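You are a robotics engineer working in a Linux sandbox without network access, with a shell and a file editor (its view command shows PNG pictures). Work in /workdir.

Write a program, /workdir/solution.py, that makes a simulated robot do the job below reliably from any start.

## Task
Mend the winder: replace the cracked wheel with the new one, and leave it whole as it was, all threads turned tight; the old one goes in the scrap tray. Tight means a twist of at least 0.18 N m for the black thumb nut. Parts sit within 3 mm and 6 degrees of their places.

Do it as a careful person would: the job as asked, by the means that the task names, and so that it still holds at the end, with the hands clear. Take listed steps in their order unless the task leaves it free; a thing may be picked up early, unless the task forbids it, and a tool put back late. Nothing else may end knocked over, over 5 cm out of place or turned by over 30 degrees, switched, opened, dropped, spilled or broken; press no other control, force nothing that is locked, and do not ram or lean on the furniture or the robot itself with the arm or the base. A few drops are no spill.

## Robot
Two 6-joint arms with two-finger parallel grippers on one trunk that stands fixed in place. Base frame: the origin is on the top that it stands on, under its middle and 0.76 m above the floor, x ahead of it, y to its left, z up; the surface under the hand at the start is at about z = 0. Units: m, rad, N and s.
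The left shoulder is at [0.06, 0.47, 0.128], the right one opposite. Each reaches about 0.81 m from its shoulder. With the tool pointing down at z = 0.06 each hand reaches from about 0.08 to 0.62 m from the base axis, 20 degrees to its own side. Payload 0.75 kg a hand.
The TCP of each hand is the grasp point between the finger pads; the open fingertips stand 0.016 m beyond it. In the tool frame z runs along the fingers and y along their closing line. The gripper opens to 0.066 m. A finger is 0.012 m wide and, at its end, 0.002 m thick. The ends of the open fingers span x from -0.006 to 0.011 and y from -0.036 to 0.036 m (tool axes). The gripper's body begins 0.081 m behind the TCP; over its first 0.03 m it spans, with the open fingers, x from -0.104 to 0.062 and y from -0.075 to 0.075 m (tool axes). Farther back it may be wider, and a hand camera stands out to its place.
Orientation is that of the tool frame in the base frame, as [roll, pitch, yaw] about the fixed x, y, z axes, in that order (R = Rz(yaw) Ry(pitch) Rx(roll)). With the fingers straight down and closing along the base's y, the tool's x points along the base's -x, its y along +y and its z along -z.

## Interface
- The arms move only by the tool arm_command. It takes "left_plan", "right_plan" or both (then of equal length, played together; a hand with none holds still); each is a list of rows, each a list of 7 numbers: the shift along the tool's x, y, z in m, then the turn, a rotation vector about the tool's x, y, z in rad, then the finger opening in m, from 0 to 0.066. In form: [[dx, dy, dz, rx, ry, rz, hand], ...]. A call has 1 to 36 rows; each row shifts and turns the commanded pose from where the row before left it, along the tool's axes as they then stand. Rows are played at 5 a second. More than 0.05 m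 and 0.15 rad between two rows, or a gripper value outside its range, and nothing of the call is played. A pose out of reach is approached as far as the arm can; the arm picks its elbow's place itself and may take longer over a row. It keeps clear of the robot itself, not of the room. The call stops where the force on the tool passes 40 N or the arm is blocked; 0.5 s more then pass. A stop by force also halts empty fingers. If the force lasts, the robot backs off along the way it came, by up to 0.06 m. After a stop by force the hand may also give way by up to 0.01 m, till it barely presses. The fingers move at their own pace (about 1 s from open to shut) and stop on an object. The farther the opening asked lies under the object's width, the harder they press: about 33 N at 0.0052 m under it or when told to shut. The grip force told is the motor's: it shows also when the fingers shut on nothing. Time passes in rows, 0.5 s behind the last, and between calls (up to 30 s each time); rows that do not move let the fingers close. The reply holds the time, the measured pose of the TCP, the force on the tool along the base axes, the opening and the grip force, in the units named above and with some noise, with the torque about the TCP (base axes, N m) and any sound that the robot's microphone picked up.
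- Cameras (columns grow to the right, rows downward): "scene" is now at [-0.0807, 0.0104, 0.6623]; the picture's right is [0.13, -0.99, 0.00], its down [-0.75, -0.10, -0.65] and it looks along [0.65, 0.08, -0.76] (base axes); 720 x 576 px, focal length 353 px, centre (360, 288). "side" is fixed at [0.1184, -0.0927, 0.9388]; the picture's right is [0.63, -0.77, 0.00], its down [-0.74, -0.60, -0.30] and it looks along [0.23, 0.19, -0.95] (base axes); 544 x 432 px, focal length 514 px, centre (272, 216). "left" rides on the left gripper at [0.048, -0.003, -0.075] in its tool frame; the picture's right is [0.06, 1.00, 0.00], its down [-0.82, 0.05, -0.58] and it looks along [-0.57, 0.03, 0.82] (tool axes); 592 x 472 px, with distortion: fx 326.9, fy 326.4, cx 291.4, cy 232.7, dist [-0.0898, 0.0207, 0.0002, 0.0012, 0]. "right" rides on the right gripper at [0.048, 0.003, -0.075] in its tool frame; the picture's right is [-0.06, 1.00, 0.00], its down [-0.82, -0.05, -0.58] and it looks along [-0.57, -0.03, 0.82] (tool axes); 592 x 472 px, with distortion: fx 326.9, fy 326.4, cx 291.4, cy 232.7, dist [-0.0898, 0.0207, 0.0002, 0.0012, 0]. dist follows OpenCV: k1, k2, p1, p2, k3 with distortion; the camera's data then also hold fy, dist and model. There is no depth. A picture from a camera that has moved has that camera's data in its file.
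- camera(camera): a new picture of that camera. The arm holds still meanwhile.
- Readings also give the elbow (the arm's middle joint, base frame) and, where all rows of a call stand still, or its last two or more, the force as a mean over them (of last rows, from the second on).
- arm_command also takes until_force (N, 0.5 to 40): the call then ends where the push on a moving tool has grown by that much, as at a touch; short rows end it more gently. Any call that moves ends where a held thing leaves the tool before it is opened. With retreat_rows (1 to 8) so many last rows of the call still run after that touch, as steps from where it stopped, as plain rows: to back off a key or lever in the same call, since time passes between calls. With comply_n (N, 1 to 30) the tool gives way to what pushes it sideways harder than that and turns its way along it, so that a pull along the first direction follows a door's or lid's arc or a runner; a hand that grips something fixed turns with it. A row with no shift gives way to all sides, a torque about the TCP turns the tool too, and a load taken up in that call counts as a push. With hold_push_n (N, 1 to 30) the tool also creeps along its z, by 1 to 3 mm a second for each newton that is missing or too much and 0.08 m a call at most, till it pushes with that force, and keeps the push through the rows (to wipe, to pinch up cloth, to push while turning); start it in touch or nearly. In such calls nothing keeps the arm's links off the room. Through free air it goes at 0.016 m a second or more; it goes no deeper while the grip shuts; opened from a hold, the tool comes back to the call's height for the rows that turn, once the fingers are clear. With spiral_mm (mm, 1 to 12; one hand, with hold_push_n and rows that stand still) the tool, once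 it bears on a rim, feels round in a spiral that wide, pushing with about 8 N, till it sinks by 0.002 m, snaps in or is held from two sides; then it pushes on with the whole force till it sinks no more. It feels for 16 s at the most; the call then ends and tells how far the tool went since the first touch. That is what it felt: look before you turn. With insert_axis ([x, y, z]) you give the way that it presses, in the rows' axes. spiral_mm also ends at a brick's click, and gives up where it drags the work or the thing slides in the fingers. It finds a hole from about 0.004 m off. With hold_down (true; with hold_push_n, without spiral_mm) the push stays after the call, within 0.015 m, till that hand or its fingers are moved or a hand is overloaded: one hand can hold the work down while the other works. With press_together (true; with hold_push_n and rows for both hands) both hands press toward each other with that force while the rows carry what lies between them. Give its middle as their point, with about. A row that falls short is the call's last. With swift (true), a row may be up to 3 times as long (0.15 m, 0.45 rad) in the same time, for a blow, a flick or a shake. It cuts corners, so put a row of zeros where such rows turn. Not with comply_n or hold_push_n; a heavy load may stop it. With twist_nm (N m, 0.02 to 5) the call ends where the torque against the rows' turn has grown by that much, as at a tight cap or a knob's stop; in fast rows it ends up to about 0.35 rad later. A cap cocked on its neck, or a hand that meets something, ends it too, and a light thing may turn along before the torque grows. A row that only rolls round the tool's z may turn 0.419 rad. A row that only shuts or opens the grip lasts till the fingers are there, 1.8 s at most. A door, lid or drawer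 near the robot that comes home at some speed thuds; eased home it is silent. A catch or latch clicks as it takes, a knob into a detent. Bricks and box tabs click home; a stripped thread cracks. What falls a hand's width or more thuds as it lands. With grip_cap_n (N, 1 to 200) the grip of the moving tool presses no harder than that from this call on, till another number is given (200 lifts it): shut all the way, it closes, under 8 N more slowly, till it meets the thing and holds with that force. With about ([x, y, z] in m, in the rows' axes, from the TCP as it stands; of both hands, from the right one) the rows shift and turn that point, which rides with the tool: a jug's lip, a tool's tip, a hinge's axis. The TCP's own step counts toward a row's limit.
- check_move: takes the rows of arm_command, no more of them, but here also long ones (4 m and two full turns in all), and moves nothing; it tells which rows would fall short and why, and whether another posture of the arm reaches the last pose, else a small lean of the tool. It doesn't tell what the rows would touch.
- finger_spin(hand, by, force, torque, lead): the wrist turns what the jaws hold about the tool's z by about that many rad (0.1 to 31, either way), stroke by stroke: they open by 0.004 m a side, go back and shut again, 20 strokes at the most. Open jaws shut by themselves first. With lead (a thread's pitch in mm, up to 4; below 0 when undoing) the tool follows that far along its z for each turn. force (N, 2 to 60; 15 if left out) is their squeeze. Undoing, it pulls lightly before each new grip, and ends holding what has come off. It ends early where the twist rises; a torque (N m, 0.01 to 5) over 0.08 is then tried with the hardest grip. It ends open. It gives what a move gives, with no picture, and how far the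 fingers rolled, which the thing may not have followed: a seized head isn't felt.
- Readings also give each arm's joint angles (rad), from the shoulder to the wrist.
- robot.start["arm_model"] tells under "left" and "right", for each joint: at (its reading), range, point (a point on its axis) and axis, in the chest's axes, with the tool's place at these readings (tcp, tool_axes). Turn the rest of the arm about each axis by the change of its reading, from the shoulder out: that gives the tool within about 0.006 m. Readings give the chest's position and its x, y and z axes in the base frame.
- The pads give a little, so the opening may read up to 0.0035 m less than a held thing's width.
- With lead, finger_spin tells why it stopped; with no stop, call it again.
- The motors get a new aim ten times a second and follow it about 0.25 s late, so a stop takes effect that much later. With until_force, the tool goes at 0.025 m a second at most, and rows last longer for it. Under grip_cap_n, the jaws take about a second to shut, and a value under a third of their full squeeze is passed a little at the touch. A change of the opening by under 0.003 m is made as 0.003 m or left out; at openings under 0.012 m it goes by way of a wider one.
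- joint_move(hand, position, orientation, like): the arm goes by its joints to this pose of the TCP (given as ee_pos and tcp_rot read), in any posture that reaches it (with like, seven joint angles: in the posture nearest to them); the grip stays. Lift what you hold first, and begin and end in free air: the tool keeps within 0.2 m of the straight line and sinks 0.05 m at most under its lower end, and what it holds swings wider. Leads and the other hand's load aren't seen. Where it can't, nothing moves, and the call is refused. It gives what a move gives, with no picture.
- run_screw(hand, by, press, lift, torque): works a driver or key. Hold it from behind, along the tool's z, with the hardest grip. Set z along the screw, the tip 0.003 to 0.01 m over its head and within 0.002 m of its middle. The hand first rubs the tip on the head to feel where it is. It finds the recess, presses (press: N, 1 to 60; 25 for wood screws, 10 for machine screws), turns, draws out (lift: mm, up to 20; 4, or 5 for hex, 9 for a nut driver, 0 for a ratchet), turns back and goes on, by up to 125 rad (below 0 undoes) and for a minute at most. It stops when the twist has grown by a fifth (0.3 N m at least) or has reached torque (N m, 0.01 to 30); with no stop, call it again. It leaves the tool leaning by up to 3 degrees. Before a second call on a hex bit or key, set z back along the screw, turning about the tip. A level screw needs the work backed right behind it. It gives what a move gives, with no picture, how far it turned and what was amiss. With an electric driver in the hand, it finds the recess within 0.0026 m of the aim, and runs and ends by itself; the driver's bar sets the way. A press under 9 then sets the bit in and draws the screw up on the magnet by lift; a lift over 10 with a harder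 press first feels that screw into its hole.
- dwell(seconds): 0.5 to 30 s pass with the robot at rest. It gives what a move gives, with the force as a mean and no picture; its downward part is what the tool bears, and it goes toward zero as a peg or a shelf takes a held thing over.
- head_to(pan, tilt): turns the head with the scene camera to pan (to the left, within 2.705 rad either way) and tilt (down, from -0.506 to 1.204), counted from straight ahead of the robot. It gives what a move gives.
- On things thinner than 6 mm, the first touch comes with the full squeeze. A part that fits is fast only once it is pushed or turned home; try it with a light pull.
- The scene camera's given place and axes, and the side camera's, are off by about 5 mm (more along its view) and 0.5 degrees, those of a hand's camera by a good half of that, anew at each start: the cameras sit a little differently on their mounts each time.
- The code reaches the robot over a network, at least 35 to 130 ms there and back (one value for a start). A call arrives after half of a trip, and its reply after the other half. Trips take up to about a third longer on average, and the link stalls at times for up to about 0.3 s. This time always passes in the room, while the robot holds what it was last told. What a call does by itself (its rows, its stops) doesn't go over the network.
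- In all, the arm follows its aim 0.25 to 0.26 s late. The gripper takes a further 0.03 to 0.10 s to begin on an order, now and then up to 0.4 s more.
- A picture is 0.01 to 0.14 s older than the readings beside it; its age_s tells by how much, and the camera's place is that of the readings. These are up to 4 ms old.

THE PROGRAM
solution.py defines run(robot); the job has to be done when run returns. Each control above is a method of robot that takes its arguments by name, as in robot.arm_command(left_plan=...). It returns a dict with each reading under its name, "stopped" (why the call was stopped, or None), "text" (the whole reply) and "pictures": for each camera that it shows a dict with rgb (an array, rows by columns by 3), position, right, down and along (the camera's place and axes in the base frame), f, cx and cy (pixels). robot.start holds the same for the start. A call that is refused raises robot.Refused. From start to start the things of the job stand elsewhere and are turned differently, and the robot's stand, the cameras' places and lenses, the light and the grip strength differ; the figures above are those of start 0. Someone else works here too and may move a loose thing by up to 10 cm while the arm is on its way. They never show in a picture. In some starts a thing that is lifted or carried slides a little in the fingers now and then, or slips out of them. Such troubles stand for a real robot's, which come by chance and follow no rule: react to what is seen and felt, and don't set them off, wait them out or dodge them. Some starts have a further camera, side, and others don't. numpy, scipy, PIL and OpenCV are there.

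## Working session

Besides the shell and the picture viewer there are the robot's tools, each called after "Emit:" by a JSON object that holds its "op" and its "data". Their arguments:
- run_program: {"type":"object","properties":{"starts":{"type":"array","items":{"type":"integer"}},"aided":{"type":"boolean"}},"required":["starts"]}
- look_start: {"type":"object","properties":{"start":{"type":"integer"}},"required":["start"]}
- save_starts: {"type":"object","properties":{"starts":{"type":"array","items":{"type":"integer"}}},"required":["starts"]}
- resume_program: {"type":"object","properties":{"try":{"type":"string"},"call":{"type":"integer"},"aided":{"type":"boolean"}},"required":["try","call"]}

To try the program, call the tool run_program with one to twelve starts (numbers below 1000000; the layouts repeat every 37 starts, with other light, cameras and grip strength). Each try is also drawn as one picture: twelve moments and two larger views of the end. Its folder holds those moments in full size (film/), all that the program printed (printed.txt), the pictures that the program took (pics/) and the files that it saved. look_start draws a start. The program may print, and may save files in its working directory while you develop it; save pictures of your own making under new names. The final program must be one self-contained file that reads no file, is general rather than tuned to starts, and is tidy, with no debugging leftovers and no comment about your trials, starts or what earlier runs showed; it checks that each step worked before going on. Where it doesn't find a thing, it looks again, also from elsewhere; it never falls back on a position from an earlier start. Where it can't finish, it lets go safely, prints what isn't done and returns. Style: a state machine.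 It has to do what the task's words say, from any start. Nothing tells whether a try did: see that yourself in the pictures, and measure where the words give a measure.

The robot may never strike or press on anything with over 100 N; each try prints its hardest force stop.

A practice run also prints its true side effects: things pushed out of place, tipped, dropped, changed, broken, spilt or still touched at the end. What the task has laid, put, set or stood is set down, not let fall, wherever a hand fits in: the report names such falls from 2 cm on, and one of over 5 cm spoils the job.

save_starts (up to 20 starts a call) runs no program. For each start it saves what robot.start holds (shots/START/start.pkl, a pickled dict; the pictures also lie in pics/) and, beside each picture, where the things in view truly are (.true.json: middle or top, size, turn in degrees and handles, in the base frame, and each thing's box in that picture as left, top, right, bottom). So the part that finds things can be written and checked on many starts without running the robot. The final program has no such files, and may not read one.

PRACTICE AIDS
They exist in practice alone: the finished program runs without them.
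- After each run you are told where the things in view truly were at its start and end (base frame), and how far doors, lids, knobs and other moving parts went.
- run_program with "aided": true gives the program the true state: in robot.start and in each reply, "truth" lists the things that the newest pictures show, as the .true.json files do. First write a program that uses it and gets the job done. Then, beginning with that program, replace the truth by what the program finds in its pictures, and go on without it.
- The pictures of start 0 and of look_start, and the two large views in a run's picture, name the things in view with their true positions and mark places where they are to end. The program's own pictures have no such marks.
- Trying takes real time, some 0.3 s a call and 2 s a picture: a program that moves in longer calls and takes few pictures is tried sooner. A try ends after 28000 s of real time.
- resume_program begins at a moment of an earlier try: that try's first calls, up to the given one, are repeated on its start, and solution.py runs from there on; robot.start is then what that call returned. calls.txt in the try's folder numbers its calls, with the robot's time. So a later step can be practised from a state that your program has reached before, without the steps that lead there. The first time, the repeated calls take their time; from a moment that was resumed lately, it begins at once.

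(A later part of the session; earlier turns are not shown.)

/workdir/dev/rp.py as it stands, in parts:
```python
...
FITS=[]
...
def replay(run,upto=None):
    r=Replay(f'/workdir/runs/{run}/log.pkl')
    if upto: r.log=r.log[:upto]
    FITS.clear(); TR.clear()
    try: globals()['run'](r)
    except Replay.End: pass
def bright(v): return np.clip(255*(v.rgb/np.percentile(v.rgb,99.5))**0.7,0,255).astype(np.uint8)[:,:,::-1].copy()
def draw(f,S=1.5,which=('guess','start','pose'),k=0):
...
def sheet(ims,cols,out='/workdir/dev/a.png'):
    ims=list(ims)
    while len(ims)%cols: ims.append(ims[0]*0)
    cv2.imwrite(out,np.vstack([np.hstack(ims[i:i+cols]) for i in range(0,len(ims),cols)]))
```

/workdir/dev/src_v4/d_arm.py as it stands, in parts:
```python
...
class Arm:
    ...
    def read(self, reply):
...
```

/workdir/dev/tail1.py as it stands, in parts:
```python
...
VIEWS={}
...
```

```bash
cd /workdir; for s in 40 41; do echo "== $s"; grep -E "DROP|TRUTH|locate|best_reach|TROUBLE|DEAD|!!|STANDING" runs/023_start$s/trace.txt | cut -c1-260 | head -75; done
```

```text
== 40
 205   391  locate: cracked wheel round [  2.4 199.2] -> None :: -16 [  2.2 193.8  13.2]/0.79/t1 51/135,39/126,70/130,93/131 | -21 [  2.1 191.8  12.5]/1.69/t116 17/50,12/43,25/45,28/47 | -38 [-1.   1.3 24.5]/-1.56/t11 0/0,0/0,11/58,7/16
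 213   410  locate: cracked wheel round [26. -2.] -> None :: 24 [  2.5 194.4  10.4]/0.79/t2 20/36,0/0,0/0,46/72 | -30 [ 7.2 98.4 48.6]/0.00/t88 18/53,0/0,28/64,18/41 | -30 [ 7.1 99.1 47.4]/3.09/t91 19/48,0/0,25/61,14/37
 228   449  locate: cracked wheel round [  26. -192.] -> None :: 23 [  2.7 200.   10.8]/0.79/t3 0/0,0/0,32/41,0/0 | -16 [ -18.2 -202.4   12.9]/1.51/t81 20/37,16/35,13/42,13/26 | -19 [-0.5  1.9 28.7]/-1.57/t4 0/0,0/0,12/40,0/3
 228   449  TROUBLE in hunt the cracked wheel is not to be seen
 228   449 DEAD cracked wheel
 237   478  TROUBLE in approach a pose is out of reach
 254   517  locate: cracked wheel round [500. 500.] -> None :: 4 [376.3 418.8   9.6]/0.01/t68 0/0,19/34,0/0,0/0 | 1 [373.  418.7  -1.6]/-0.00/t32 0/0,21/41,0/0,0/0 | 0 [379.1 419.6   7.9]/0.01/t149 0/0,15/30,0/0,0/0
 262   534  locate: cracked wheel round [26. -2.] -> None :: 0 [500. 500.   0.]/0.79 0/0,0/0,0/0,0/0 | -10 [ 7.4 99.1 47.2]/3.03/t102 7/39,0/0,42/76,23/39 | -19 [ 4.3 99.3 48.5]/-2.91/t88 11/30,0/0,23/54,18/39
 277   572  locate: cracked wheel round [  26. -192.] -> None :: 0 [500. 500.   0.]/0.79 0/0,0/0,0/0,0/0 | -24 [ 1.1  1.1 27.6]/-0.78/t4 0/0,0/0,10/38,0/6 | -29 [ -37.1 -165.7   11.2]/2.36/t127 6/22,0/16,10/16,0/7
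 286   597  locate: cracked wheel round [ 26. 188.] -> None :: 0 [500. 500.   0.]/0.79 0/0,0/0,0/0,0/0 | -31 [-2.1  0.  26.5]/-0.78/t11 0/0,0/0,15/61,0/0 | -56 [  1.1 193.3  15.9]/2.66/t113 30/58,21/75,20/66,25/49
 286   597  TROUBLE in hunt the cracked wheel is not to be seen
 286   597 DEAD cracked wheel
 295   627  TROUBLE in approach a pose is out of reach
 312   665  locate: cracked wheel round [500. 500.] -> None :: 10 [381.5 411.2   8.3]/0.02/t148 0/0,14/18,0/0,0/0 | 5 [377.8 417.1   8.2]/-0.01/t144 0/0,12/19,0/0,0/0 | 4 [378.2 421.4   7.7]/-0.00/t154 0/0,16/28,0/0,0/0
 320   683  locate: cracked wheel round [26. -2.] -> None :: 0 [500. 500.   0.]/0.79 0/0,0/0,0/0,0/0 | -19 [ 6.4 99.  48.5]/3.08/t100 8/37,0/0,39/79,23/43 | -24 [ 4.  76.5 48.4]/-0.06/t92 8/20,8/22,25/62,19/40
 335   720  locate: cracked wheel round [  26. -192.] -> [ -17.8 -185.6   11. ]/2.74/t154 :: 69 [ -17.8 -185.6   11. ]/2.74/t154 20/22,25/26,23/26,14/21 | 4 [ -38.9 -171.2    3.2]/2.60/t107 0/5,0/1,13/18,7/12 | 0 [500. 500.   0.]/0.79 0/0,0/0,0/0,0/0
 335   720 TRUTH cracked wheel found middle [ -12.8 -187.8   -0.3] true [(array([  2., 194.,  26.]), 0)]
 335   720  best_reach: left 576 options, least 0.33 -> inf
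 335   720  best_reach: right 576 options, least 0.33 -> 2.95 [  -9.9 -186.    26. ]/-0.00/t150 48.80 38.80
 346   750   best_reach: right 11040 options, least 0.51 -> 1.09 [  66.  -162.4   31.3]/1.57/t161 48.80 [  66.  -170.    12.3]/1.57/t10
 362   786  locate: new wheel round [  62.2 -171.8] -> [  61.7 -171.5    8. ]/1.57 :: 477 [  61.7 -171.5    8. ]/1.57 118/122,119/122,124/124,123/123 | 136 [  61.3 -174.1   16.5]/-1.85/t144 45/53,54/54,46/53,30/54 | 115 [  63.9 -171.5   16.2]/3.13/t146 53/53,4
 362   786 TRUTH new wheel found middle [  61.7 -171.5   20.5] true [(array([  63., -172.,   22.]), 0)]
 363   799  !! arm_command None ['right hand out of reach, approached as far as the arm can: row 32 (row 32: joint 4 at its end (1 is at the shoulder); short by 0.004 m and 0.087 rad)']
 364   799  !! arm_command None ['right hand out of reach, approached as far as the arm can: row 1 (row 1: joint 4 at its end (1 is at the shoulder); short by 0.002 m and 0.087 rad)']
 365   799  TROUBLE in approach the cracked wheel is not where it was
 366   804  !! arm_command None ["right hand out of reach, approached as far as the arm can: row 16 (row 16: the arm can't take that pose from this posture; short by 0.014 m and 0.087 rad)"]
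 367   808  !! arm_command None ['right hand out of reach, approached as far as the arm can: row 21 (row 21: joint 5 at its end (1 is at the shoulder); short by 0.003 m and 0.035 rad)']
 368   809  !! arm_command None ['right hand out of reach, approached as far as the arm can: row 2 (row 2: joint 5 at its end (1 is at the shoulder); short by 0.013 m and 0.087 rad)']
 371   815   !! arm_command None ['right hand out of reach, approached as far as the arm can: row 1 (row 1: joint 5 at its end (1 is at the shoulder); short by 0.022 m and 0.122 rad)']
 372   816   !! arm_command None ['right hand out of reach, approached as far as the arm can: row 2 (row 2: joint 5 at its end (1 is at the shoulder); short by 0.009 m and 0.017 rad)']
 374   817   !! arm_command None ['right hand out of reach, approached as far as the arm can: row 2 (row 2: joint 5 at its end (1 is at the shoulder); short by 0.011 m and 0.052 rad)']
 375   819   !! arm_command None ['right hand out of reach, approached as far as the arm can: row 7 (row 7: joint 5 at its end (1 is at the shoulder); short by 0.009 m and 0.087 rad)']
 377   820   !! arm_command None ['right hand out of reach, approached as far as the arm can: row 1 (row 1: joint 5 at its end (1 is at the shoulder); short by 0.02 m and 0.122 rad)']
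 380   822  !! arm_command None ['right hand out of reach, approached as far as the arm can: row 1 (row 1: joint 5 at its end (1 is at the shoulder); short by 0.018 m and 0.035 rad)']
 383   825  !! arm_command None ['right hand out of reach, approached as far as the arm can: row 1 (row 1: joint 4, 5 at its end (1 is at the shoulder); short by 0.01 m and 0.052 rad)']
 384   826  !! arm_command None ['right hand out of reach, approached as far as the arm can: row 1 (row 1: joint 4, 5 at its end (1 is at the shoulder); short by 0.017 m and 0.105 rad)']
 386   827  !! arm_command None ['right hand out of reach, approached as far as the arm can: row 1 (row 1: joint 4, 5 at its end (1 is at the shoulder); short by 0.016 m and 0.087 rad)']
 388   830  !! arm_command None ['right hand out of reach, approached as far as the arm can: row 14 (row 14: joint 4 at its end (1 is at the shoulder); short by 0.004 m and 0.07 rad)']
 389   834  !! arm_command None ['right hand out of reach, approached as far as the arm can: row 14 (row 14: joint 5 at its end (1 is at the shoulder); short by 0.009 m and 0.087 rad)']
 390   834  locate: cracked wheel round [ -17.8 -185.6] -> None :: 8 [  54.9 -154.2   15.5]/2.29/t111 15/22,10/19,9/19,0/0 | 7 [  44.8 -162.1   14.5]/2.65/t113 12/23,12/22,13/22,0/0 | 7 [  81.7 -171.6   11.2]/3.08/t55 21/33,15/32,15/30,0/0
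 391   844  !! arm_command None ['right hand out of reach, approached as far as the arm can: row 27 (row 27: joint 6 at its end (1 is at the shoulder); short by 0.005 m and 0.035 rad)']
 400   866  !! arm_command None ['right hand out of reach, approached as far as the arm can: row 9 (row 9: joint 5 at its end (1 is at the shoulder); short by 0.008 m and 0.035 rad)']
 401   868  !! arm_command None ['right hand out of reach, approached as far as the arm can: row 4 (row 4: joint 5 at its end (1 is at the shoulder); short by 0.005 m and 0.122 rad)']
 402   868  locate: cracked wheel round [26. -2.] -> None :: 0 [ -17.8 -185.6   11. ]/1.59/t154 0/0,0/0,0/0,0/0 | -2 [-67.5 106.9 106.4]/-0.00/t171 21/47,24/45,0/0,0/0 | -9 [ 1.9  2.2 29.1]/1.19/t3 13/35,0/0,0/0,0/0
 403   872   !! arm_command None ['right hand out of reach, approached as far as the arm can: row 2 (row 2: joint 5 at its end (1 is at the shoulder); short by 0.011 m and 0.14 rad)']
 404   873   !! arm_command None ['right hand out of reach, approached as far as the arm can: row 3 (row 3: joint 5 at its end (1 is at the shoulder); short by 0.007 m and 0.122 rad)']
 418   901  locate: cracked wheel round [ 26. 188.] -> None :: -1 [ -17.8 -185.6   11. ]/1.59/t154 0/0,0/0,0/1,0/0 | -45 [  0.4 193.4  15.1]/-0.69/t118 23/51,16/66,29/61,21/45 | -51 [-0.4  0.3 25.8]/1.19/t3 0/0,0/0,6/54,0/9
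 418   901  TROUBLE in hunt the cracked wheel is not to be seen
 418   901 DEAD cracked wheel
 420   917  !! arm_command None ['right hand out of reach, approached as far as the arm can: row 19 (row 19: joint 4 at its end (1 is at the shoulder); short by 0.011 m and 0.087 rad)']
 421   918  !! arm_command None ['right hand out of reach, approached as far as the arm can: row 2 (row 2: joint 4 at its end (1 is at the shoulder); short by 0.007 m and 0.087 rad)']
 429   936  TROUBLE in approach a pose is out of reach
 431   945  !! arm_command None ['right hand out of reach, approached as far as the arm can: row 11 (row 11: joint 4 at its end (1 is at the shoulder); short by 0.008 m and 0.087 rad)']
 446   976  locate: cracked wheel round [500. 500.] -> None :: 7 [379.3 419.7   8.5]/0.03/t149 0/0,13/19,0/0,0/0 | 4 [382.7 441.4   4. ]/-0.36/t155 0/0,7/10,0/0,0/0 | 3 [383.7 398.1  -2.6]/-0.01/t26 0/0,21/39,0/0,0/0
 454   994  locate: cracked wheel round [26. -2.] -> None :: 0 [500. 500.   0.]/0.79 0/0,0/0,0/0,0/0 | -15 [ 7.5 99.4 45.9]/3.11/t94 17/45,0/0,25/58,18/32 | -59 [ 6.6 86.1 47.4]/2.81/t86 4/24,0/0,15/57,9/34
 457  1017   !! arm_command None ['right hand out of reach, approached as far as the arm can: row 25 (row 25: joint 6 at its end (1 is at the shoulder); short by 0.009 m and 0.087 rad)']
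 458  1018   !! arm_command None ['right hand out of reach, approached as far as the arm can: row 1 (row 1: joint 6 at its end (1 is at the shoulder); short by 0.007 m and 0.105 rad)']
 461  1027   !! arm_command None ['right hand out of reach, approached as far as the arm can: row 4 (row 4: joint 4 at its end (1 is at the shoulder); short by 0.019 m and 0.052 rad)']
 463  1029   !! arm_command None ["right hand out of reach, approached as far as the arm can: row 4 (row 4: the arm would meet the robot's body; short by 0.02 m and 0.07 rad)"]
 464  1030   !! arm_command None ['right hand out of reach, approached as far as the arm can: row 1 (row 1: joint 5 at its end (1 is at the shoulder); short by 0.013 m and 0.052 rad)']
 466  1032   !! arm_command None ['right hand out of reach, approached as far as the arm can: row 11 (row 11: joint 4 at its end (1 is at the shoulder); short by 0.004 m and 0.052 rad)']
 467  1040   !! arm_command None ['right hand out of reach, approached as far as the arm can: row 33 (row 33: joint 5 at its end (1 is at the shoulder); short by 0.022 m and 0.122 rad)']
 468  1041   !! arm_command None ['right hand out of reach, approached as far as the arm can: row 5 (row 5: joint 4 at its end (1 is at the shoulder); short by 0.009 m and 0.052 rad)']
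 470  1042   !! arm_command None ['right hand out of reach, approached as far as the arm can: row 3 (row 3: joint 4 at its end (1 is at the shoulder); short by 0.026 m and 0.122 rad)']
 471  1043   !! arm_command None ['right hand out of reach, approached as far as the arm can: row 2 (row 2: joint 4 at its end (1 is at the shoulder); short by 0.006 m and 0.087 rad)']
 473  1044   !! arm_command None ['right hand out of reach, approached as far as the arm can: row 2 (row 2: joint 4 at its end (1 is at the shoulder); short by 0.019 m and 0.122 rad)']
 474  1047   !! arm_command None ['right hand out of reach, approached as far as the arm can: row 8 (row 8: joint 4 at its end (1 is at the shoulder); short by 0.003 m and 0.052 rad)']
 475  1047   TROUBLE in calibrate the right hand does not see both its fingers and the winder
 475  1047 DEAD cracked wheel
 476  1048  !! arm_command None ['right hand out of reach, approached as far as the arm can: row 2 (row 2: joint 4 at its end (1 is at the shoulder); short by 0.011 m and 0.052 rad)']
 477  1050  !! arm_command None ['right hand out of reach, approached as far as the arm can: row 11 (row 11: joint 4 at its end (1 is at the shoulder); short by 0.009 m and 0.07 rad)']
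 486  1071  TROUBLE in approach a pose is out of reach
 488  1081  !! arm_command None ['right hand out of reach, approached as far as the arm can: row 20 (row 20: joint 4 at its end (1 is at the shoulder); short by 0.007 m and 0.07 rad)']
 504  1114  locate: cracked wheel round [500. 500.] -> None :: 2 [385.6 398.2   5.4]/0.01/t150 0/0,14/26,0/0,0/0 | 1 [384.1 397.8  -2.3]/0.00/t23 0/0,21/41,0/0,0/0 | -1 [374.7 417.6  10.9]/0.02/t69 0/0,17/35,0/0,0/0
 512  1132  locate: cracked wheel round [26. -2.] -> None :: 0 [500. 500.   0.]/0.79 0/0,0/0,0/0,0/0 | -12 [ 7.1 98.8 48.5]/3.04/t102 7/45,0/0,41/68,24/43 | -58 [ 6.3 95.1 49.3]/-0.24/t89 13/42,0/0,10/57,21/47
== 41
 190   370 STANDING [('far nut', '[ 81.8 121.8   8.2]/0.79', False), ('near nut', '[-82.  126.5   8.5]/2.35', False), ('bridge', '[-88.9  34.5   9.2]/-1.57', False), ('cracked wheel', '[ -0.9 197.2  13.8]/0.78', False), ('new wheel', '[ -20. -184.    9.]/-0.00
 202   390 DROP far nut [61.4 34.9 83.8]/1.57
 222   433  locate: far nut round [60.6 35.9] -> [86.3 34.  25.9]/2.40/t150 :: 166 [86.3 34.  25.9]/2.40/t150 51/51,47/47,39/49,47/55 | 163 [93.7 29.6 10.4]/2.40/t29 50/50,47/47,39/49,46/55 | 158 [93.6 29.3 10.5]/2.07/t29 49/51,46/47,38/49,47/55
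 222   433 TRUTH far nut found middle [89.3 32.2 19.7] true [(array([-82., 125.,  16.]), 0), (array([89., 32., 22.]), 150)]
 222   433  best_reach: left 468 options, least 6.67 -> 10.43 [87.7 33.3 29.8]/2.63/t179 36.50 25.74
 222   433  best_reach: right 468 options, least 6.67 -> inf
 224   444   TROUBLE in approach the winder is not where it was
 241   485  locate: far nut round [86.3 34. ] -> [93.4 29.3 10.5]/2.39/t29 :: 153 [93.4 29.3 10.5]/2.39/t29 49/54,48/48,38/47,41/50 | 149 [86.1 34.4 25.9]/2.39/t149 49/54,49/49,38/47,38/49 | 147 [86.4 34.5 26. ]/2.06/t150 49/55,48/48,39/48,38/50
 241   485 TRUTH far nut found middle [90.6 31.3 16.7] true [(array([-82., 125.,  16.]), 0), (array([89., 32., 22.]), 150)]
 241   485  best_reach: left 456 options, least 0.93 -> 1.29 [85.  35.2 29.4]/2.62/t165 37.50 25.74
 241   485  best_reach: right 456 options, least 0.93 -> 4.03 [88.2 28.7 33.5]/2.16/t159 42.75 25.74
 256   516   best_reach: left 8640 options, least 0.26 -> 0.47 [ 52.  123.4  28.9]/1.44/t170 37.50 [ 52.  124.    9.6]/1.18/t5
 273   556  locate: far nut round [ 49.4 124.5] -> [ 50.  124.   20.7]/0.00/t174 :: 62 [ 50.  124.   20.7]/0.00/t174 34/46,38/49,22/39,23/38 | 51 [ 49.7 123.2   2.9]/-0.00/t2 32/40,28/36,20/35,22/42 | 48 [ 48.8 124.5  21.1]/2.34/t168 32/46,33/46,29/45,24/51
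 273   556 TRUTH far nut found middle [ 49.5 123.5  13.6] true [(array([-82., 125.,  16.]), 0), (array([ 50., 122.,  16.]), 180)]
 273   556  best_reach: left 504 options, least 9.02 -> inf
 273   556  best_reach: right 504 options, least 9.02 -> inf
 273   556  TROUBLE in retrieve no hand can take the far nut as it lies
 290   603  locate: far nut round [ 50. 124.] -> [ 49.7 122.7   2.5]/0.00 :: 70 [ 49.7 122.7   2.5]/0.00/t4 37/47,30/39,20/33,26/37 | 67 [ 49.9 124.2  20.8]/0.00/t173 35/47,37/47,22/38,27/43 | 67 [ 50.2 124.   20.2]/0.00/t174 37/47,34/43,19/38,27/39
 290   603 TRUTH far nut found middle [ 49.7 122.7   9.6] true [(array([-82., 125.,  16.]), 0), (array([ 50., 122.,  16.]), 180)]
 290   603  best_reach: left 504 options, least 0.33 -> 1.00 [ 49.7 125.7  26.7]/1.57/t180 35.74 25.74
 290   603  best_reach: right 504 options, least 0.33 -> inf
 302   634   best_reach: left 8160 options, least 0.00 -> 0.00 [ 84.2 118.1  31.3]/-3.14/t180 35.74 [ 88. 118.   9.]/1.57
 321   675  locate: far nut round [ 84.  122.6] -> [ 85.3 122.6  21.5]/-0.00/t179 :: 136 [ 85.7 122.5   3.9]/0.00/t2 34/52,40/51,50/50,46/51 | 135 [ 85.5 123.    4. ]/-1.18/t3 35/52,40/51,49/51,46/51 | 134 [ 85.6 122.4   4.1]/1.58/t1 34/52,39/51,50/50,46/51
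 321   675 TRUTH far nut found middle [ 85.4 122.5  14.4] true [(array([-82., 125.,  16.]), 0), (array([ 86., 122.,  16.]), 180)]
 321   675  best_reach: left 504 options, least 9.09 -> 12.55 [ 82.1 122.6  27.3]/3.14/t179 35.98 25.74
 321   675  best_reach: right 504 options, least 9.09 -> inf
 335   710   best_reach: left 8160 options, least 11.48 -> 12.35 [ 86.4 119.6  34.9]/-0.79/t131 35.98 [ 88. 118.  28.]/2.36/t132
 337   731    !! arm_command None ["left hand out of reach, approached as far as the arm can: row 5 (row 5: the arm can't take that pose from this posture; short by 0.008 m and 0.0 rad)"]
 353   766  locate: far nut round [ 68.9 141.1] -> [ 71.5 131.7   3.2]/-0.79/t7 :: 62 [ 71.5 131.7   3.2]/-0.79/t7 0/0,0/0,36/41,36/41 | 55 [ 72.2 130.9  21. ]/0.00/t179 0/0,0/0,35/43,38/48 | 51 [ 72.  129.5   1.9]/0.00/t5 0/0,0/0,24/25,29/30
 353   766 TRUTH far nut found middle [ 72.1 131.   10.2] true [(array([-83., 125.,  16.]), 0), (array([ 72., 130.,  16.]), 180)]
 353   766  best_reach: left 486 options, least 0.45 -> 2.51 [ 72.9 130.1  27.6]/-0.79/t172 35.77 25.74
 353   766  best_reach: right 486 options, least 0.45 -> inf
 378   820   best_reach: left 8160 options, least 0.26 -> 0.58 [ 87.9 114.4  31.6]/1.57/t165 35.77 [ 88.  118.    9.1]/1.57/t1
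 395   858  locate: far nut round [ 83.9 119.6] -> [ 83.9 121.1  21. ]/-0.00/t179 :: 138 [ 83.9 121.1  21. ]/-0.00/t179 44/49,50/51,38/51,38/51 | 134 [ 83.7 121.1   3.6]/1.58 45/49,50/51,37/51,36/51 | 128 [ 84.  121.3   3.3]/0.00/t2 37/42,46/46,38/51,38/51
 395   858 TRUTH far nut found middle [ 83.8 121.2  13.9] true [(array([-83., 125.,  16.]), 0), (array([ 83., 121.,  16.]), 180)]
 395   858  best_reach: left 504 options, least 9.09 -> 12.54 [ 81.  121.1  26.8]/3.14/t179 35.89 25.74
 395   858  best_reach: right 504 options, least 9.09 -> inf
 410   888   best_reach: left 7680 options, least 11.47 -> 12.29 [ 86.4 119.7  35.1]/-0.79/t131 35.89 [ 88.  118.   27.9]/2.36/t131
 411   907    TROUBLE in set_down a pose is out of reach
 411   907 DEAD far nut
 421   931  best_reach: left 8640 options, least 11.48 -> 12.26 [ 52.  126.5  35.2]/-1.57/t131 35.89 [ 52.  124.   27.9]/1.57/t131
 438   978  locate: far nut round [ 57.3 132.2] -> [ 56.3 122.4   3.7]/0.01 :: 102 [ 56.3 122.4   3.7]/0.01/t4 34/56,31/46,48/51,41/53 | 98 [ 56.9 123.3   3.7]/-0.79/t3 35/58,35/53,45/50,38/47 | 97 [ 57.5 123.2  21.2]/0.00/t174 34/49,27/44,47/51,39/53
 438   978 TRUTH far nut found middle [ 56.3 122.4  10.8] true [(array([-83., 125.,  16.]), 0), (array([ 56., 122.,  16.]), 180)]
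 438   978 STANDING [('far nut', '[ 56.3 122.4   3.7]/0.01', False), ('near nut', '[-82.  126.5   8.5]/2.35', False), ('bridge', '[-88.9  34.5   9.2]/-1.57', False), ('cracked wheel', '[ -0.9 197.2  13.8]/0.78', False), ('new wheel', '[ -20. -184.    9.]/-0.00
 460  1029 DROP new wheel [ -9.7 -39.6  86.8]/-1.59
 480  1071  locate: new wheel round [ -9.5 -39.6] -> None :: -30 [-99.7 -90.2   7.8]/2.85/t112 14/34,0/0,14/40,5/22 | -48 [-92.4 -77.9  12.3]/-3.03/t38 50/122,0/0,51/118,23/56 | -71 [-89.7 -93.9   5.1]/2.85/t62 26/76,0/0,32/82,13/55
 488  1090  locate: new wheel round [-100.  -80.] -> None :: -72 [-101.7  -79.1   12.6]/1.48/t118 17/53,26/51,21/57,14/67 | -85 [-96.6 -81.1  12.9]/0.57/t107 18/65,25/58,20/57,14/59 | -108 [-82.7 -81.2  15.7]/2.81/t94 13/62,19/62,25/67,19/69
 496  1110  locate: new wheel round [  26. -192.] -> None :: 15 [-85.2 -86.3  20. ]/2.78/t22 0/0,0/0,0/0,36/57 | 13 [-84.  -86.9  21.4]/2.70/t60 0/0,0/0,0/0,28/43 | 1 [-69.9 -95.5  35.7]/2.74/t65 0/0,0/0,0/7,30/52
 511  1149  locate: new wheel round [ 26. 188.] -> None :: 2 [ 7.7 71.5 33. ]/-0.34/t103 0/0,11/17,0/3,0/0 | -13 [ 5.3 75.1 33.5]/-0.12/t97 0/0,14/32,0/9,0/0 | -15 [-4.  77.9 30.4]/-0.03/t86 0/0,7/20,0/6,0/3
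 511  1149  TROUBLE in hunt the new wheel is not to be seen
 511  1149 DEAD new wheel
 514  1161 STANDING [('far nut', '[ 56.3 122.4   3.7]/0.01', False), ('near nut', '[-82.  126.5   8.5]/2.35', False), ('bridge', '[-88.9  34.5   9.2]/-1.57', False), ('cracked wheel', '[ -0.9 197.2  13.8]/0.78', False), ('new wheel', '[500. 500.   0.]/-0.00', 
 536  1205 DROP bridge [-73.1  25.8  87.2]/-1.49
 556  1249  locate: bridge round [-72.9  25.1] -> [-73.   25.1   9.8]/1.65 :: 399 [-73.   25.1   9.8]/1.65/t2 158/192,144/180,116/179,146/178 | 260 [-74.7  25.   10.8]/1.66/t39 145/181,136/169,126/176,74/176 | 0 [-74.9  33.1   0.1]/1.57 0/0,0/0,0/0,0/0
 556  1249 TRUTH bridge found middle [-73.   25.1  13.8] true [(array([-74.,  24.,  13.]), 0)]
 556  1249  best_reach: left 210 options, least 0.33 -> inf
 556  1249  best_reach: right 210 options, least 0.33 -> inf
 556  1249  TROUBLE in retrieve no hand can take the bridge as it lies
 559  1264  best_reach: left 210 options, least 0.33 -> inf
 559  1264  best_reach: right 210 options, least 0.33 -> inf
 559  1264  TROUBLE in retrieve no hand can take the bridge as it lies
 562  1271  best_reach: left 210 options, least 0.33 -> inf
 562  1271  best_reach: right 210 options, least 0.33 -> inf
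 562  1271  TROUBLE in retrieve no hand can take the bridge as it lies
 562  1271 DEAD bridge
 565  1279 STANDING [('far nut', '[ 56.3 122.4   3.7]/0.01', False), ('near nut', '[-82.  126.5   8.5]/2.35', False), ('bridge', '[-73.   25.1   9.8]/1.65', False), ('cracked wheel', '[ -0.9 197.2  13.8]/0.78', False), ('new wheel', '[500. 500.   0.]/-0.00', F
 587  1327 DROP near nut [-68.7  79.2  83.6]/2.35
 607  1372  locate: near nut round [-68.1  77.1] -> None :: 8 [ 33.8 123.7  37. ]/-1.63/t90 15/28,13/20,0/0,0/0 | 6 [ 47.8 109.1  26.4]/1.92/t96 9/11,7/15,0/0,0/0 | 2 [ 43.9 108.9  29.2]/-1.44/t100 12/22,8/16,0/0,0/0
 622  1412  locate: near nut round [-72. -72.] -> None :: 3 [-71.   39.1  61.5]/0.04/t92 0/0,0/0,23/39,35/74 | -3 [-71.1  37.6  63.3]/0.26/t98 0/0,0/0,16/38,39/75 | -5 [ 41.2 -75.1  37.3]/0.01/t62 0/2,24/38,28/69,0/0
 630  1430  locate: near nut round [26. -2.] -> None :: 25 [ 56.8 128.9  15.7]/1.51/t95 13/15,18/22,0/0,0/0 | 21 [ 55.2 109.2  16.7]/-1.65/t94 17/23,18/26,0/0,0/0 | 18 [ 56.4 127.8  16.5]/-1.54/t80 26/32,11/24,0/0,0/0
 638  1449  locate: near nut round [  26. -192.] -> None :: 2 [ 67.7 -86.5  10.5]/-2.97/t98 0/0,0/0,9/15,8/17 | -4 [ 50.3 -81.9   9.2]/-0.08/t87 0/0,0/0,6/13,7/17 | -5 [ 47.4 -92.2  13.9]/2.76/t97 0/0,0/0,13/22,11/31
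 647  1474  locate: near nut round [ 26. 188.] -> None :: 31 [ 55.3 123.    5.9]/0.71/t27 13/17,6/10,11/16,22/30 | 29 [ 57.5 126.1  25. ]/-0.01/t168 17/21,10/16,10/22,28/42 | 27 [ 60.5 123.8   6.2]/-0.01/t13 16/21,5/12,10/20,27/36
 647  1474  TROUBLE in hunt the near nut is not to be seen
 647  1474 DEAD near nut
 650  1486 STANDING [('far nut', '[ 56.3 122.4   3.7]/0.01', False), ('near nut', '[500. 500.   0.]/-0.00', False), ('bridge', '[-73.   25.1   9.8]/1.65', False), ('cracked wheel', '[ -0.9 197.2  13.8]/0.78', False), ('new wheel', '[500. 500.   0.]/-0.00', Fal
```

```bash
cd /workdir; ls runs | tr '\n' ' ' | cut -c1-1500; echo; grep -H -i -E "slip(ped)? |leaves|left the|thud|lost the" runs/*/trace.txt | grep -v "^runs/02[23]" | grep -v slip_on | cut -c1-220 | head -30; echo; sed -n '/scrap_wheel/,/===== search/p' runs/023_start40/trace.txt | tail -32 | cut -c1-200
```

```text
003_start0 004_start6 005_start3 006_start0 007_start0 008_start0 009_start0 010_start0 011_start0 012_start0 013_start0 014_start0 014_start11 014_start5 015_start0 016_start0 017_start1 017_start13 017_start2 017_start3 017_start4 017_start6 018_start1 018_start10 018_start12 018_start13 018_start3 018_start7 018_start8 018_start9 019_start14 019_start15 019_start16 019_start17 019_start18 019_start19 019_start20 019_start21 019_start23 019_start24 020_start24 020_start25 020_start26 020_start27 020_start28 020_start29 020_start30 020_start31 020_start32 020_start33 020_start34 020_start35 021_start26 021_start28 021_start32 021_start33 021_start8 022_start40 022_start41 023_start40 023_start41 

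runs/014_start0/trace.txt: 362   712  !! arm_command stopped in row 10 (right hand): the held thing left the tool; the commanded pose is now the measured one ["right joints allow a turn about the tool's z of: [2.793, -3.
runs/014_start11/trace.txt: 362   730  !! arm_command stopped in row 15 (left hand): the held thing left the tool; the commanded pose is now the measured one ["left joints allow a turn about the tool's z of: [0.175, -5.7
runs/014_start11/trace.txt: 386   778  !! arm_command stopped in row 15 (left hand): the held thing left the tool; the commanded pose is now the measured one ["left joints allow a turn about the tool's z of: [0.175, -5.7
runs/014_start11/trace.txt: 410   826  !! arm_command stopped in row 9 (left hand): the held thing left the tool; the commanded pose is now the measured one ["left joints allow a turn about the tool's z of: [2.793, -3.14
runs/014_start11/trace.txt: 435   871  !! arm_command stopped in row 9 (left hand): the held thing left the tool; the commanded pose is now the measured one ["left joints allow a turn about the tool's z of: [2.793, -3.14
runs/014_start5/trace.txt: 295   575  !! arm_command stopped in row 15 (left hand): the held thing left the tool; the commanded pose is now the measured one ["left joints allow a turn about the tool's z of: [0.175, -5.76
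runs/014_start5/trace.txt: 322   628  !! arm_command stopped in row 8 (right hand): the held thing left the tool; the commanded pose is now the measured one ["right joints allow a turn about the tool's z of: [3.316, -2.6
runs/014_start5/trace.txt: 353   686  !! arm_command stopped in row 10 (left hand): the held thing left the tool; the commanded pose is now the measured one ["left joints allow a turn about the tool's z of: [2.967, -3.14
runs/014_start5/trace.txt: 379   733  !! arm_command stopped in row 10 (right hand): the held thing left the tool; the commanded pose is now the measured one ["right joints allow a turn about the tool's z of: [2.967, -2.
runs/018_start8/trace.txt: 208   417   !! arm_command stopped in row 9 (right hand): the held thing left the tool; the commanded pose is now the measured one ['stopped in row 9 (right hand): the held thing left the tool;
runs/020_start26/trace.txt: 102   208  !! arm_command stopped in row 10 (left hand): the held thing left the tool; the commanded pose is now the measured one ['stopped in row 10 (left hand): the held thing left the tool;
runs/020_start26/trace.txt: 102   208  TROUBLE in unscrew the left arm was stopped: stopped in row 10 (left hand): the held thing left the tool; the commanded pose is now the measured one
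runs/020_start33/trace.txt: 138   278  !! arm_command stopped in row 11 (left hand): the held thing left the tool; the commanded pose is now the measured one ['stopped in row 11 (left hand): the held thing left the tool;
runs/020_start33/trace.txt: 138   278  TROUBLE in unscrew the left arm was stopped: stopped in row 11 (left hand): the held thing left the tool; the commanded pose is now the measured one
runs/021_start8/trace.txt: 163   324  !! arm_command stopped in row 7 (left hand): the held thing left the tool; the commanded pose is now the measured one ['stopped in row 7 (left hand): the held thing left the tool; th
runs/021_start8/trace.txt: 163   324  TROUBLE in set_down the left arm was stopped: stopped in row 7 (left hand): the held thing left the tool; the commanded pose is now the measured one

 532  1191 rest left
 533  1192 rest right
 534  1193  !! arm_command stopped in row 3 (right hand): the force on the tool passed its limit at 48 N (the readings are from after the stop); the commanded pose is now the measured one ['right hand
 534  1193  TROUBLE in rest the right arm was stopped: stopped in row 3 (right hand): the force on the tool passed its limit at 48 N (the readings are from after the stop); the commanded pose is now t
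 534  1193 ===== recover
 534  1193 ===== survey
 534  1193 rest left
 535  1195 rest right
 536  1196  !! arm_command None ['right hand out of reach, approached as far as the arm can: row 2 (row 2: joint 6 at its end (1 is at the shoulder); short by 0.023 m and 0.14 rad)']
 537  1198  !! arm_command None ['right hand out of reach, approached as far as the arm can: row 9 (row 9: joint 6 at its end (1 is at the shoulder); short by 0.017 m and 0.087 rad)']
 538  1202  !! arm_command None ['right hand out of reach, approached as far as the arm can: row 16 (row 16: joint 4 at its end (1 is at the shoulder); short by 0.01 m and 0.07 rad)']
 539  1203  !! arm_command None ["right hand out of reach, approached as far as the arm can: row 2 (row 2: the arm would meet the robot's body; short by 0.019 m and 0.07 rad)"]
 540  1204  !! arm_command None ["right hand out of reach, approached as far as the arm can: row 1 (row 1: the arm would meet the robot's body; short by 0.013 m and 0.017 rad)"]
 541  1205  !! arm_command None ['right hand out of reach, approached as far as the arm can: row 4 (row 4: joint 4 at its end (1 is at the shoulder); short by 0.01 m and 0.052 rad)']
 542  1205 overview: 0.98/191 [320.9  -4.7   4.8]/-0.01
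 542  1205 ===== search
 594  1303 ===== scrap_wheel
 594  1303 calibrate left
 596  1312  look 0.79/326 0.79/326 0.79/326 0.79/326 jump [ 9.5 -6.7  0.9] tip [-10.5  19.7 150.1] yaw -0.01 tilt 0.8 gap 65.7
 598  1316  look 0.91/299 0.91/299 0.91/299 0.91/299 jump [ 0.2  0.2 -0.4] tip [ -8.2  10.8 119.2] yaw -1.49 tilt 0.6 gap 65.7
 600  1320  look 0.95/365 0.95/365 0.95/365 0.95/365 jump [-0.3  0.2  0.1] tip [ -0.3  -0.8 107.6] yaw 0.00 tilt 0.2 gap 65.7
 600  1320 approach left cracked wheel True
 600  1320  TROUBLE in approach a pose is out of reach
 600  1320 ===== recover
 600  1320 ===== survey
 600  1320 rest left
 601  1326 rest right
 602  1329  !! arm_command None ['right hand out of reach, approached as far as the arm can: row 14 (row 14: the arm is stretched; short by 0.024 m and 0.052 rad)']
 603  1330  !! arm_command None ['right hand out of reach, approached as far as the arm can: row 1 (row 1: the arm is stretched; short by 0.023 m and 0.052 rad)']
 604  1331  !! arm_command None ['right hand out of reach, approached as far as the arm can: row 2 (row 2: joint 6 at its end (1 is at the shoulder); short by 0.011 m and 0.052 rad)']
 605  1331 overview: 0.97/189 [320.7  -4.7   5. ]/-0.01
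 605  1331 ===== search
```

```bash
cd /workdir; sed -n '1,400p' runs/023_start40/trace.txt | awk '$1>=172 && $1<=206' | cut -c1-220; awk '$1>=360 && $1<=368' runs/023_start40/trace.txt | cut -c1-250; cat dev/rp.py; cat runs/023_start40/printed.txt | head -8
```

```text
 172   328  sink: to 39.5 at [-0.5 -2.5 39.6]
 173   329 close: tip [-0.4 -2.7 39.9] yaw -1.57 tilt 0.7 gap 16.8 roll 0.48 M 0.06
 173   329 carry_off left cracked wheel
 175   333  look 0.97/148 0.97/148 0.95/210 jump [-0.1  0.1  0.1] tip [ -1.4  -2.5 100.6] yaw -1.57 tilt 1.0 gap 16.8 held [ 0.9  0.2 -0.8] [-0.6 -0.6  0. ]
 177   339 look 0.98/153 0.98/153 0.00/0 jump [0. 0. 0.] tip [  4.1 194.3 104.2] yaw 0.78 tilt 1.6 gap 16.8 held [ 0.8  0.3 -0.5] [-0.6 -0.9  0. ]
 177   339 sight: scrap tray 0.89/150 [  3.3 194.2   5.2]/-0.01 from [  2. 194.   9.]/-0.00
 177   339 candidates: scrap tray ['[  4. 194.   9.]/-0.00']
 179   341 look 0.50/79 0.55/75 0.00/0 jump [0. 0. 0.] tip [  3.5 195.9  58.9] yaw 0.79 tilt 1.2 gap 16.8 held [ 0.8  0.3 -0.5] [-0.6 -1.1  0. ]
 179   341 sight: scrap tray 0.89/193 [  3.  194.4   5.5]/-0.01 from [  3.3 194.2   5.2]/-0.01
 179   341 candidates: scrap tray ['[  3.3 194.2   9. ]/-0.01']
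 179   341 set_down cracked wheel [  2. 194.  13.]/0.79
 181   343  look 0.49/79 0.41/58 0.61/91 0.00/0 jump [0. 0. 0.] tip [  4.3 196.   38. ] yaw 0.79 tilt 1.4 gap 16.8 held [-4.3  0.4  2.6] [-0.6 -8.9 -0. ]
 182   346  sink: to 13.0 at [  2.3 199.5   9.2]
 183   347  sink: to 9.2 at [  2.4 199.2   8.9]
 183   347  let_go cracked wheel
 187   352 look 0.00/0 jump [0. 0. 0.] tip [  0.9 197.3  52.1] yaw 0.79 tilt 2.2 gap 27.7
 187   352 sight: cracked wheel 0.38/66 [  1.5 198.9   8.8]/0.79/t8 from [  2.4 199.2   8.9]/0.79/t8
 187   352 ===== recover
 187   352 ===== survey
 187   352 rest left
 189   358 rest right
 191   360 overview: 0.98/191 [320.4  -4.6   5.1]/-0.01
 191   360 ===== search
 191   360 hunt cracked wheel
 191   360  candidates: cracked wheel []
 191   360  calibrate left
 193   367   look 0.90/337 0.90/337 0.90/337 0.43/162 jump [12.4 -8.4  0.3] tip [ -5.5  20.1 149.3] yaw 0.01 tilt 0.9 gap 65.7
 195   372   look 0.92/294 0.92/294 0.92/294 0.92/294 jump [-0.2 -0.1 -0.3] tip [ -4.5   5.3 120.4] yaw -1.49 tilt 0.5 gap 65.7
 197   376   look 0.92/351 0.92/351 0.92/351 0.92/351 jump [ 0.1  0.2 -0.3] tip [ -0.3  -2.4 107.7] yaw 0.00 tilt 0.3 gap 65.7
 199   379  look 0.00/0 jump [0. 0. 0.] tip [  1.6 199.8 122.6] yaw 1.29 tilt 0.1 gap 65.7
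 201   383  look 0.62/80 0.78/100 0.78/100 0.77/99 0.78/100 jump [-8.7 -0.9  0.8] tip [ -6.1 197.5 125.8] yaw -0.03 tilt 0.3 gap 65.7
 203   387  look 0.50/111 0.71/157 0.71/157 0.48/114 0.71/157 jump [11.5 -1.   0.7] tip [ 13.9 197.2 124.8] yaw -1.50 tilt 0.2 gap 65.7
 205   391  look 0.78/100 jump [-0.3 -0.1  0.1] tip [  2.1 199.8 122.8] yaw -2.91 tilt 0.1 gap 65.7
 205   391  locate: cracked wheel round [  2.4 199.2] -> None :: -16 [  2.2 193.8  13.2]/0.79/t1 51/135,39/126,70/130,93/131 | -21 [  2.1 191.8  12.5]/1.69/t116 17/50,12/43,25/45,28/47 | -38 [-1.   1.3 24.5]/-1.56/t11 0/
 360   782  look 0.84/97 jump [-0.   0.  -0.1] tip [  62.7 -171.8  123.4] yaw 0.08 tilt 0.2 gap 65.7
 362   786  look 0.00/0 jump [0. 0. 0.] tip [  61.9 -171.3  123.5] yaw -1.31 tilt 0.1 gap 65.7
 362   786  locate: new wheel round [  62.2 -171.8] -> [  61.7 -171.5    8. ]/1.57 :: 477 [  61.7 -171.5    8. ]/1.57 118/122,119/122,124/124,123/123 | 136 [  61.3 -174.1   16.5]/-1.85/t144 45/53,54/54,46/53,30/54 | 115 [  63.9 -171.5   16.2]/3.13/t1
 362   786 TRUTH new wheel found middle [  61.7 -171.5   20.5] true [(array([  63., -172.,   22.]), 0)]
 362   786 ===== scrap_wheel
 362   786 approach right cracked wheel True
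 363   799  !! arm_command None ['right hand out of reach, approached as far as the arm can: row 32 (row 32: joint 4 at its end (1 is at the shoulder); short by 0.004 m and 0.087 rad)']
 364   799  !! arm_command None ['right hand out of reach, approached as far as the arm can: row 1 (row 1: joint 4 at its end (1 is at the shoulder); short by 0.002 m and 0.087 rad)']
 365   799  look 0.00/0 jump [0. 0. 0.] tip [  29.  -172.4  202.8] yaw 0.68 tilt 103.4 gap 27.7
 365   799  sight: cracked wheel 0.00/0 [ -17.8 -185.6   11. ]/1.59/t154 from [ -17.8 -185.6   11. ]/1.59/t154
 365   799  TROUBLE in approach the cracked wheel is not where it was
 365   799 ===== recover
 365   799 ===== survey
 365   799 rest right
 366   804  !! arm_command None ["right hand out of reach, approached as far as the arm can: row 16 (row 16: the arm can't take that pose from this posture; short by 0.014 m and 0.087 rad)"]
 367   808  !! arm_command None ['right hand out of reach, approached as far as the arm can: row 21 (row 21: joint 5 at its end (1 is at the shoulder); short by 0.003 m and 0.035 rad)']
 368   809  !! arm_command None ['right hand out of reach, approached as far as the arm can: row 2 (row 2: joint 5 at its end (1 is at the shoulder); short by 0.013 m and 0.087 rad)']
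 368   809 rest left
"""usage: from rp import *; job=replay(run, upto)"""
import sys,glob
exec(''.join(open(f).read() for f in sorted(glob.glob('/workdir/src/[a-z]_*.py')))+open('/workdir/dev/tail1.py').read(),globals())
FITS=[]
_fi=Fit.__init__
def _fi2(self,outlines,guess,doubt,reaches,start=None):
    _fi(self,outlines,guess,doubt,reaches,start); self.outlines,self.guess,self.start,self.call=outlines,guess,start,R.n(); FITS.append(self)
Fit.__init__=_fi2
def replay(run,upto=None):
    r=Replay(f'/workdir/runs/{run}/log.pkl')
    if upto: r.log=r.log[:upto]
    FITS.clear(); TR.clear()
    try: globals()['run'](r)
    except Replay.End: pass
def bright(v): return np.clip(255*(v.rgb/np.percentile(v.rgb,99.5))**0.7,0,255).astype(np.uint8)[:,:,::-1].copy()
def draw(f,S=1.5,which=('guess','start','pose'),k=0):
    view=f.outlines(f.pose)[k].view
    im=cv2.resize(bright(view),None,fx=S,fy=S,interpolation=cv2.INTER_CUBIC)
    for w,c in (('guess',(0,255,255)),('start',(255,128,0))):
        T=getattr(f,w)
        if w in which and T is not None:
            for p in f.outlines(T)[k].pixels: cv2.circle(im,tuple(np.round((p+.5)*S-.5).astype(int)),1,c,-1)
    i=0
    for e in f.edges:
        if e.view is view and hasattr(f,'good'):
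            for p,g in zip(e.pixels,f.good[i:]): cv2.circle(im,tuple(np.round((p+.5)*S-.5).astype(int)),1,(0,255,0) if g else (0,0,255),-1)
        i+=len(e)
    cv2.putText(im,f'{f.call} {f.share:.2f}/{f.count}',(5,20),0,.6,(255,255,255),2)
    return im
def sheet(ims,cols,out='/workdir/dev/a.png'):
    ims=list(ims)
    while len(ims)%cols: ims.append(ims[0]*0)
    cv2.imwrite(out,np.vstack([np.hstack(ims[i:i+cols]) for i in range(0,len(ims),cols)]))
Setback in scrap_wheel: the cracked wheel is not where it was.
Setback in search: the cracked wheel is not to be seen.
Setback in scrap_wheel: a pose is out of reach.
Setback in search: the cracked wheel is not to be seen.
Setback in scrap_wheel: a pose is out of reach.
Setback in scrap_wheel: the cracked wheel is not where it was.
Setback in search: the cracked wheel is not to be seen.
Setback in scrap_wheel: a pose is out of reach.
```

```bash
cd /workdir/dev; cat > t25.py <<'E'
exec(open('rp.py').read())
exec(open('drop.py').read())
replay('023_start40',206)
ims=[]
for c in (177,179,181,187,199,203):
    fs=[f for f in FITS if f.call==c and f.edges and f.total>10]
    f=fs[0] if c<190 else None
    if f: ims.append(draw(f,1.1,()))
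    else: ims.append(cv2.resize(bright(VIEWS[c]),None,fx=1.1,fy=1.1))
sheet(ims,3)
E
python3 t25.py
```

```text
Setback in scrap_wheel: the cracked wheel is not where it was.
```

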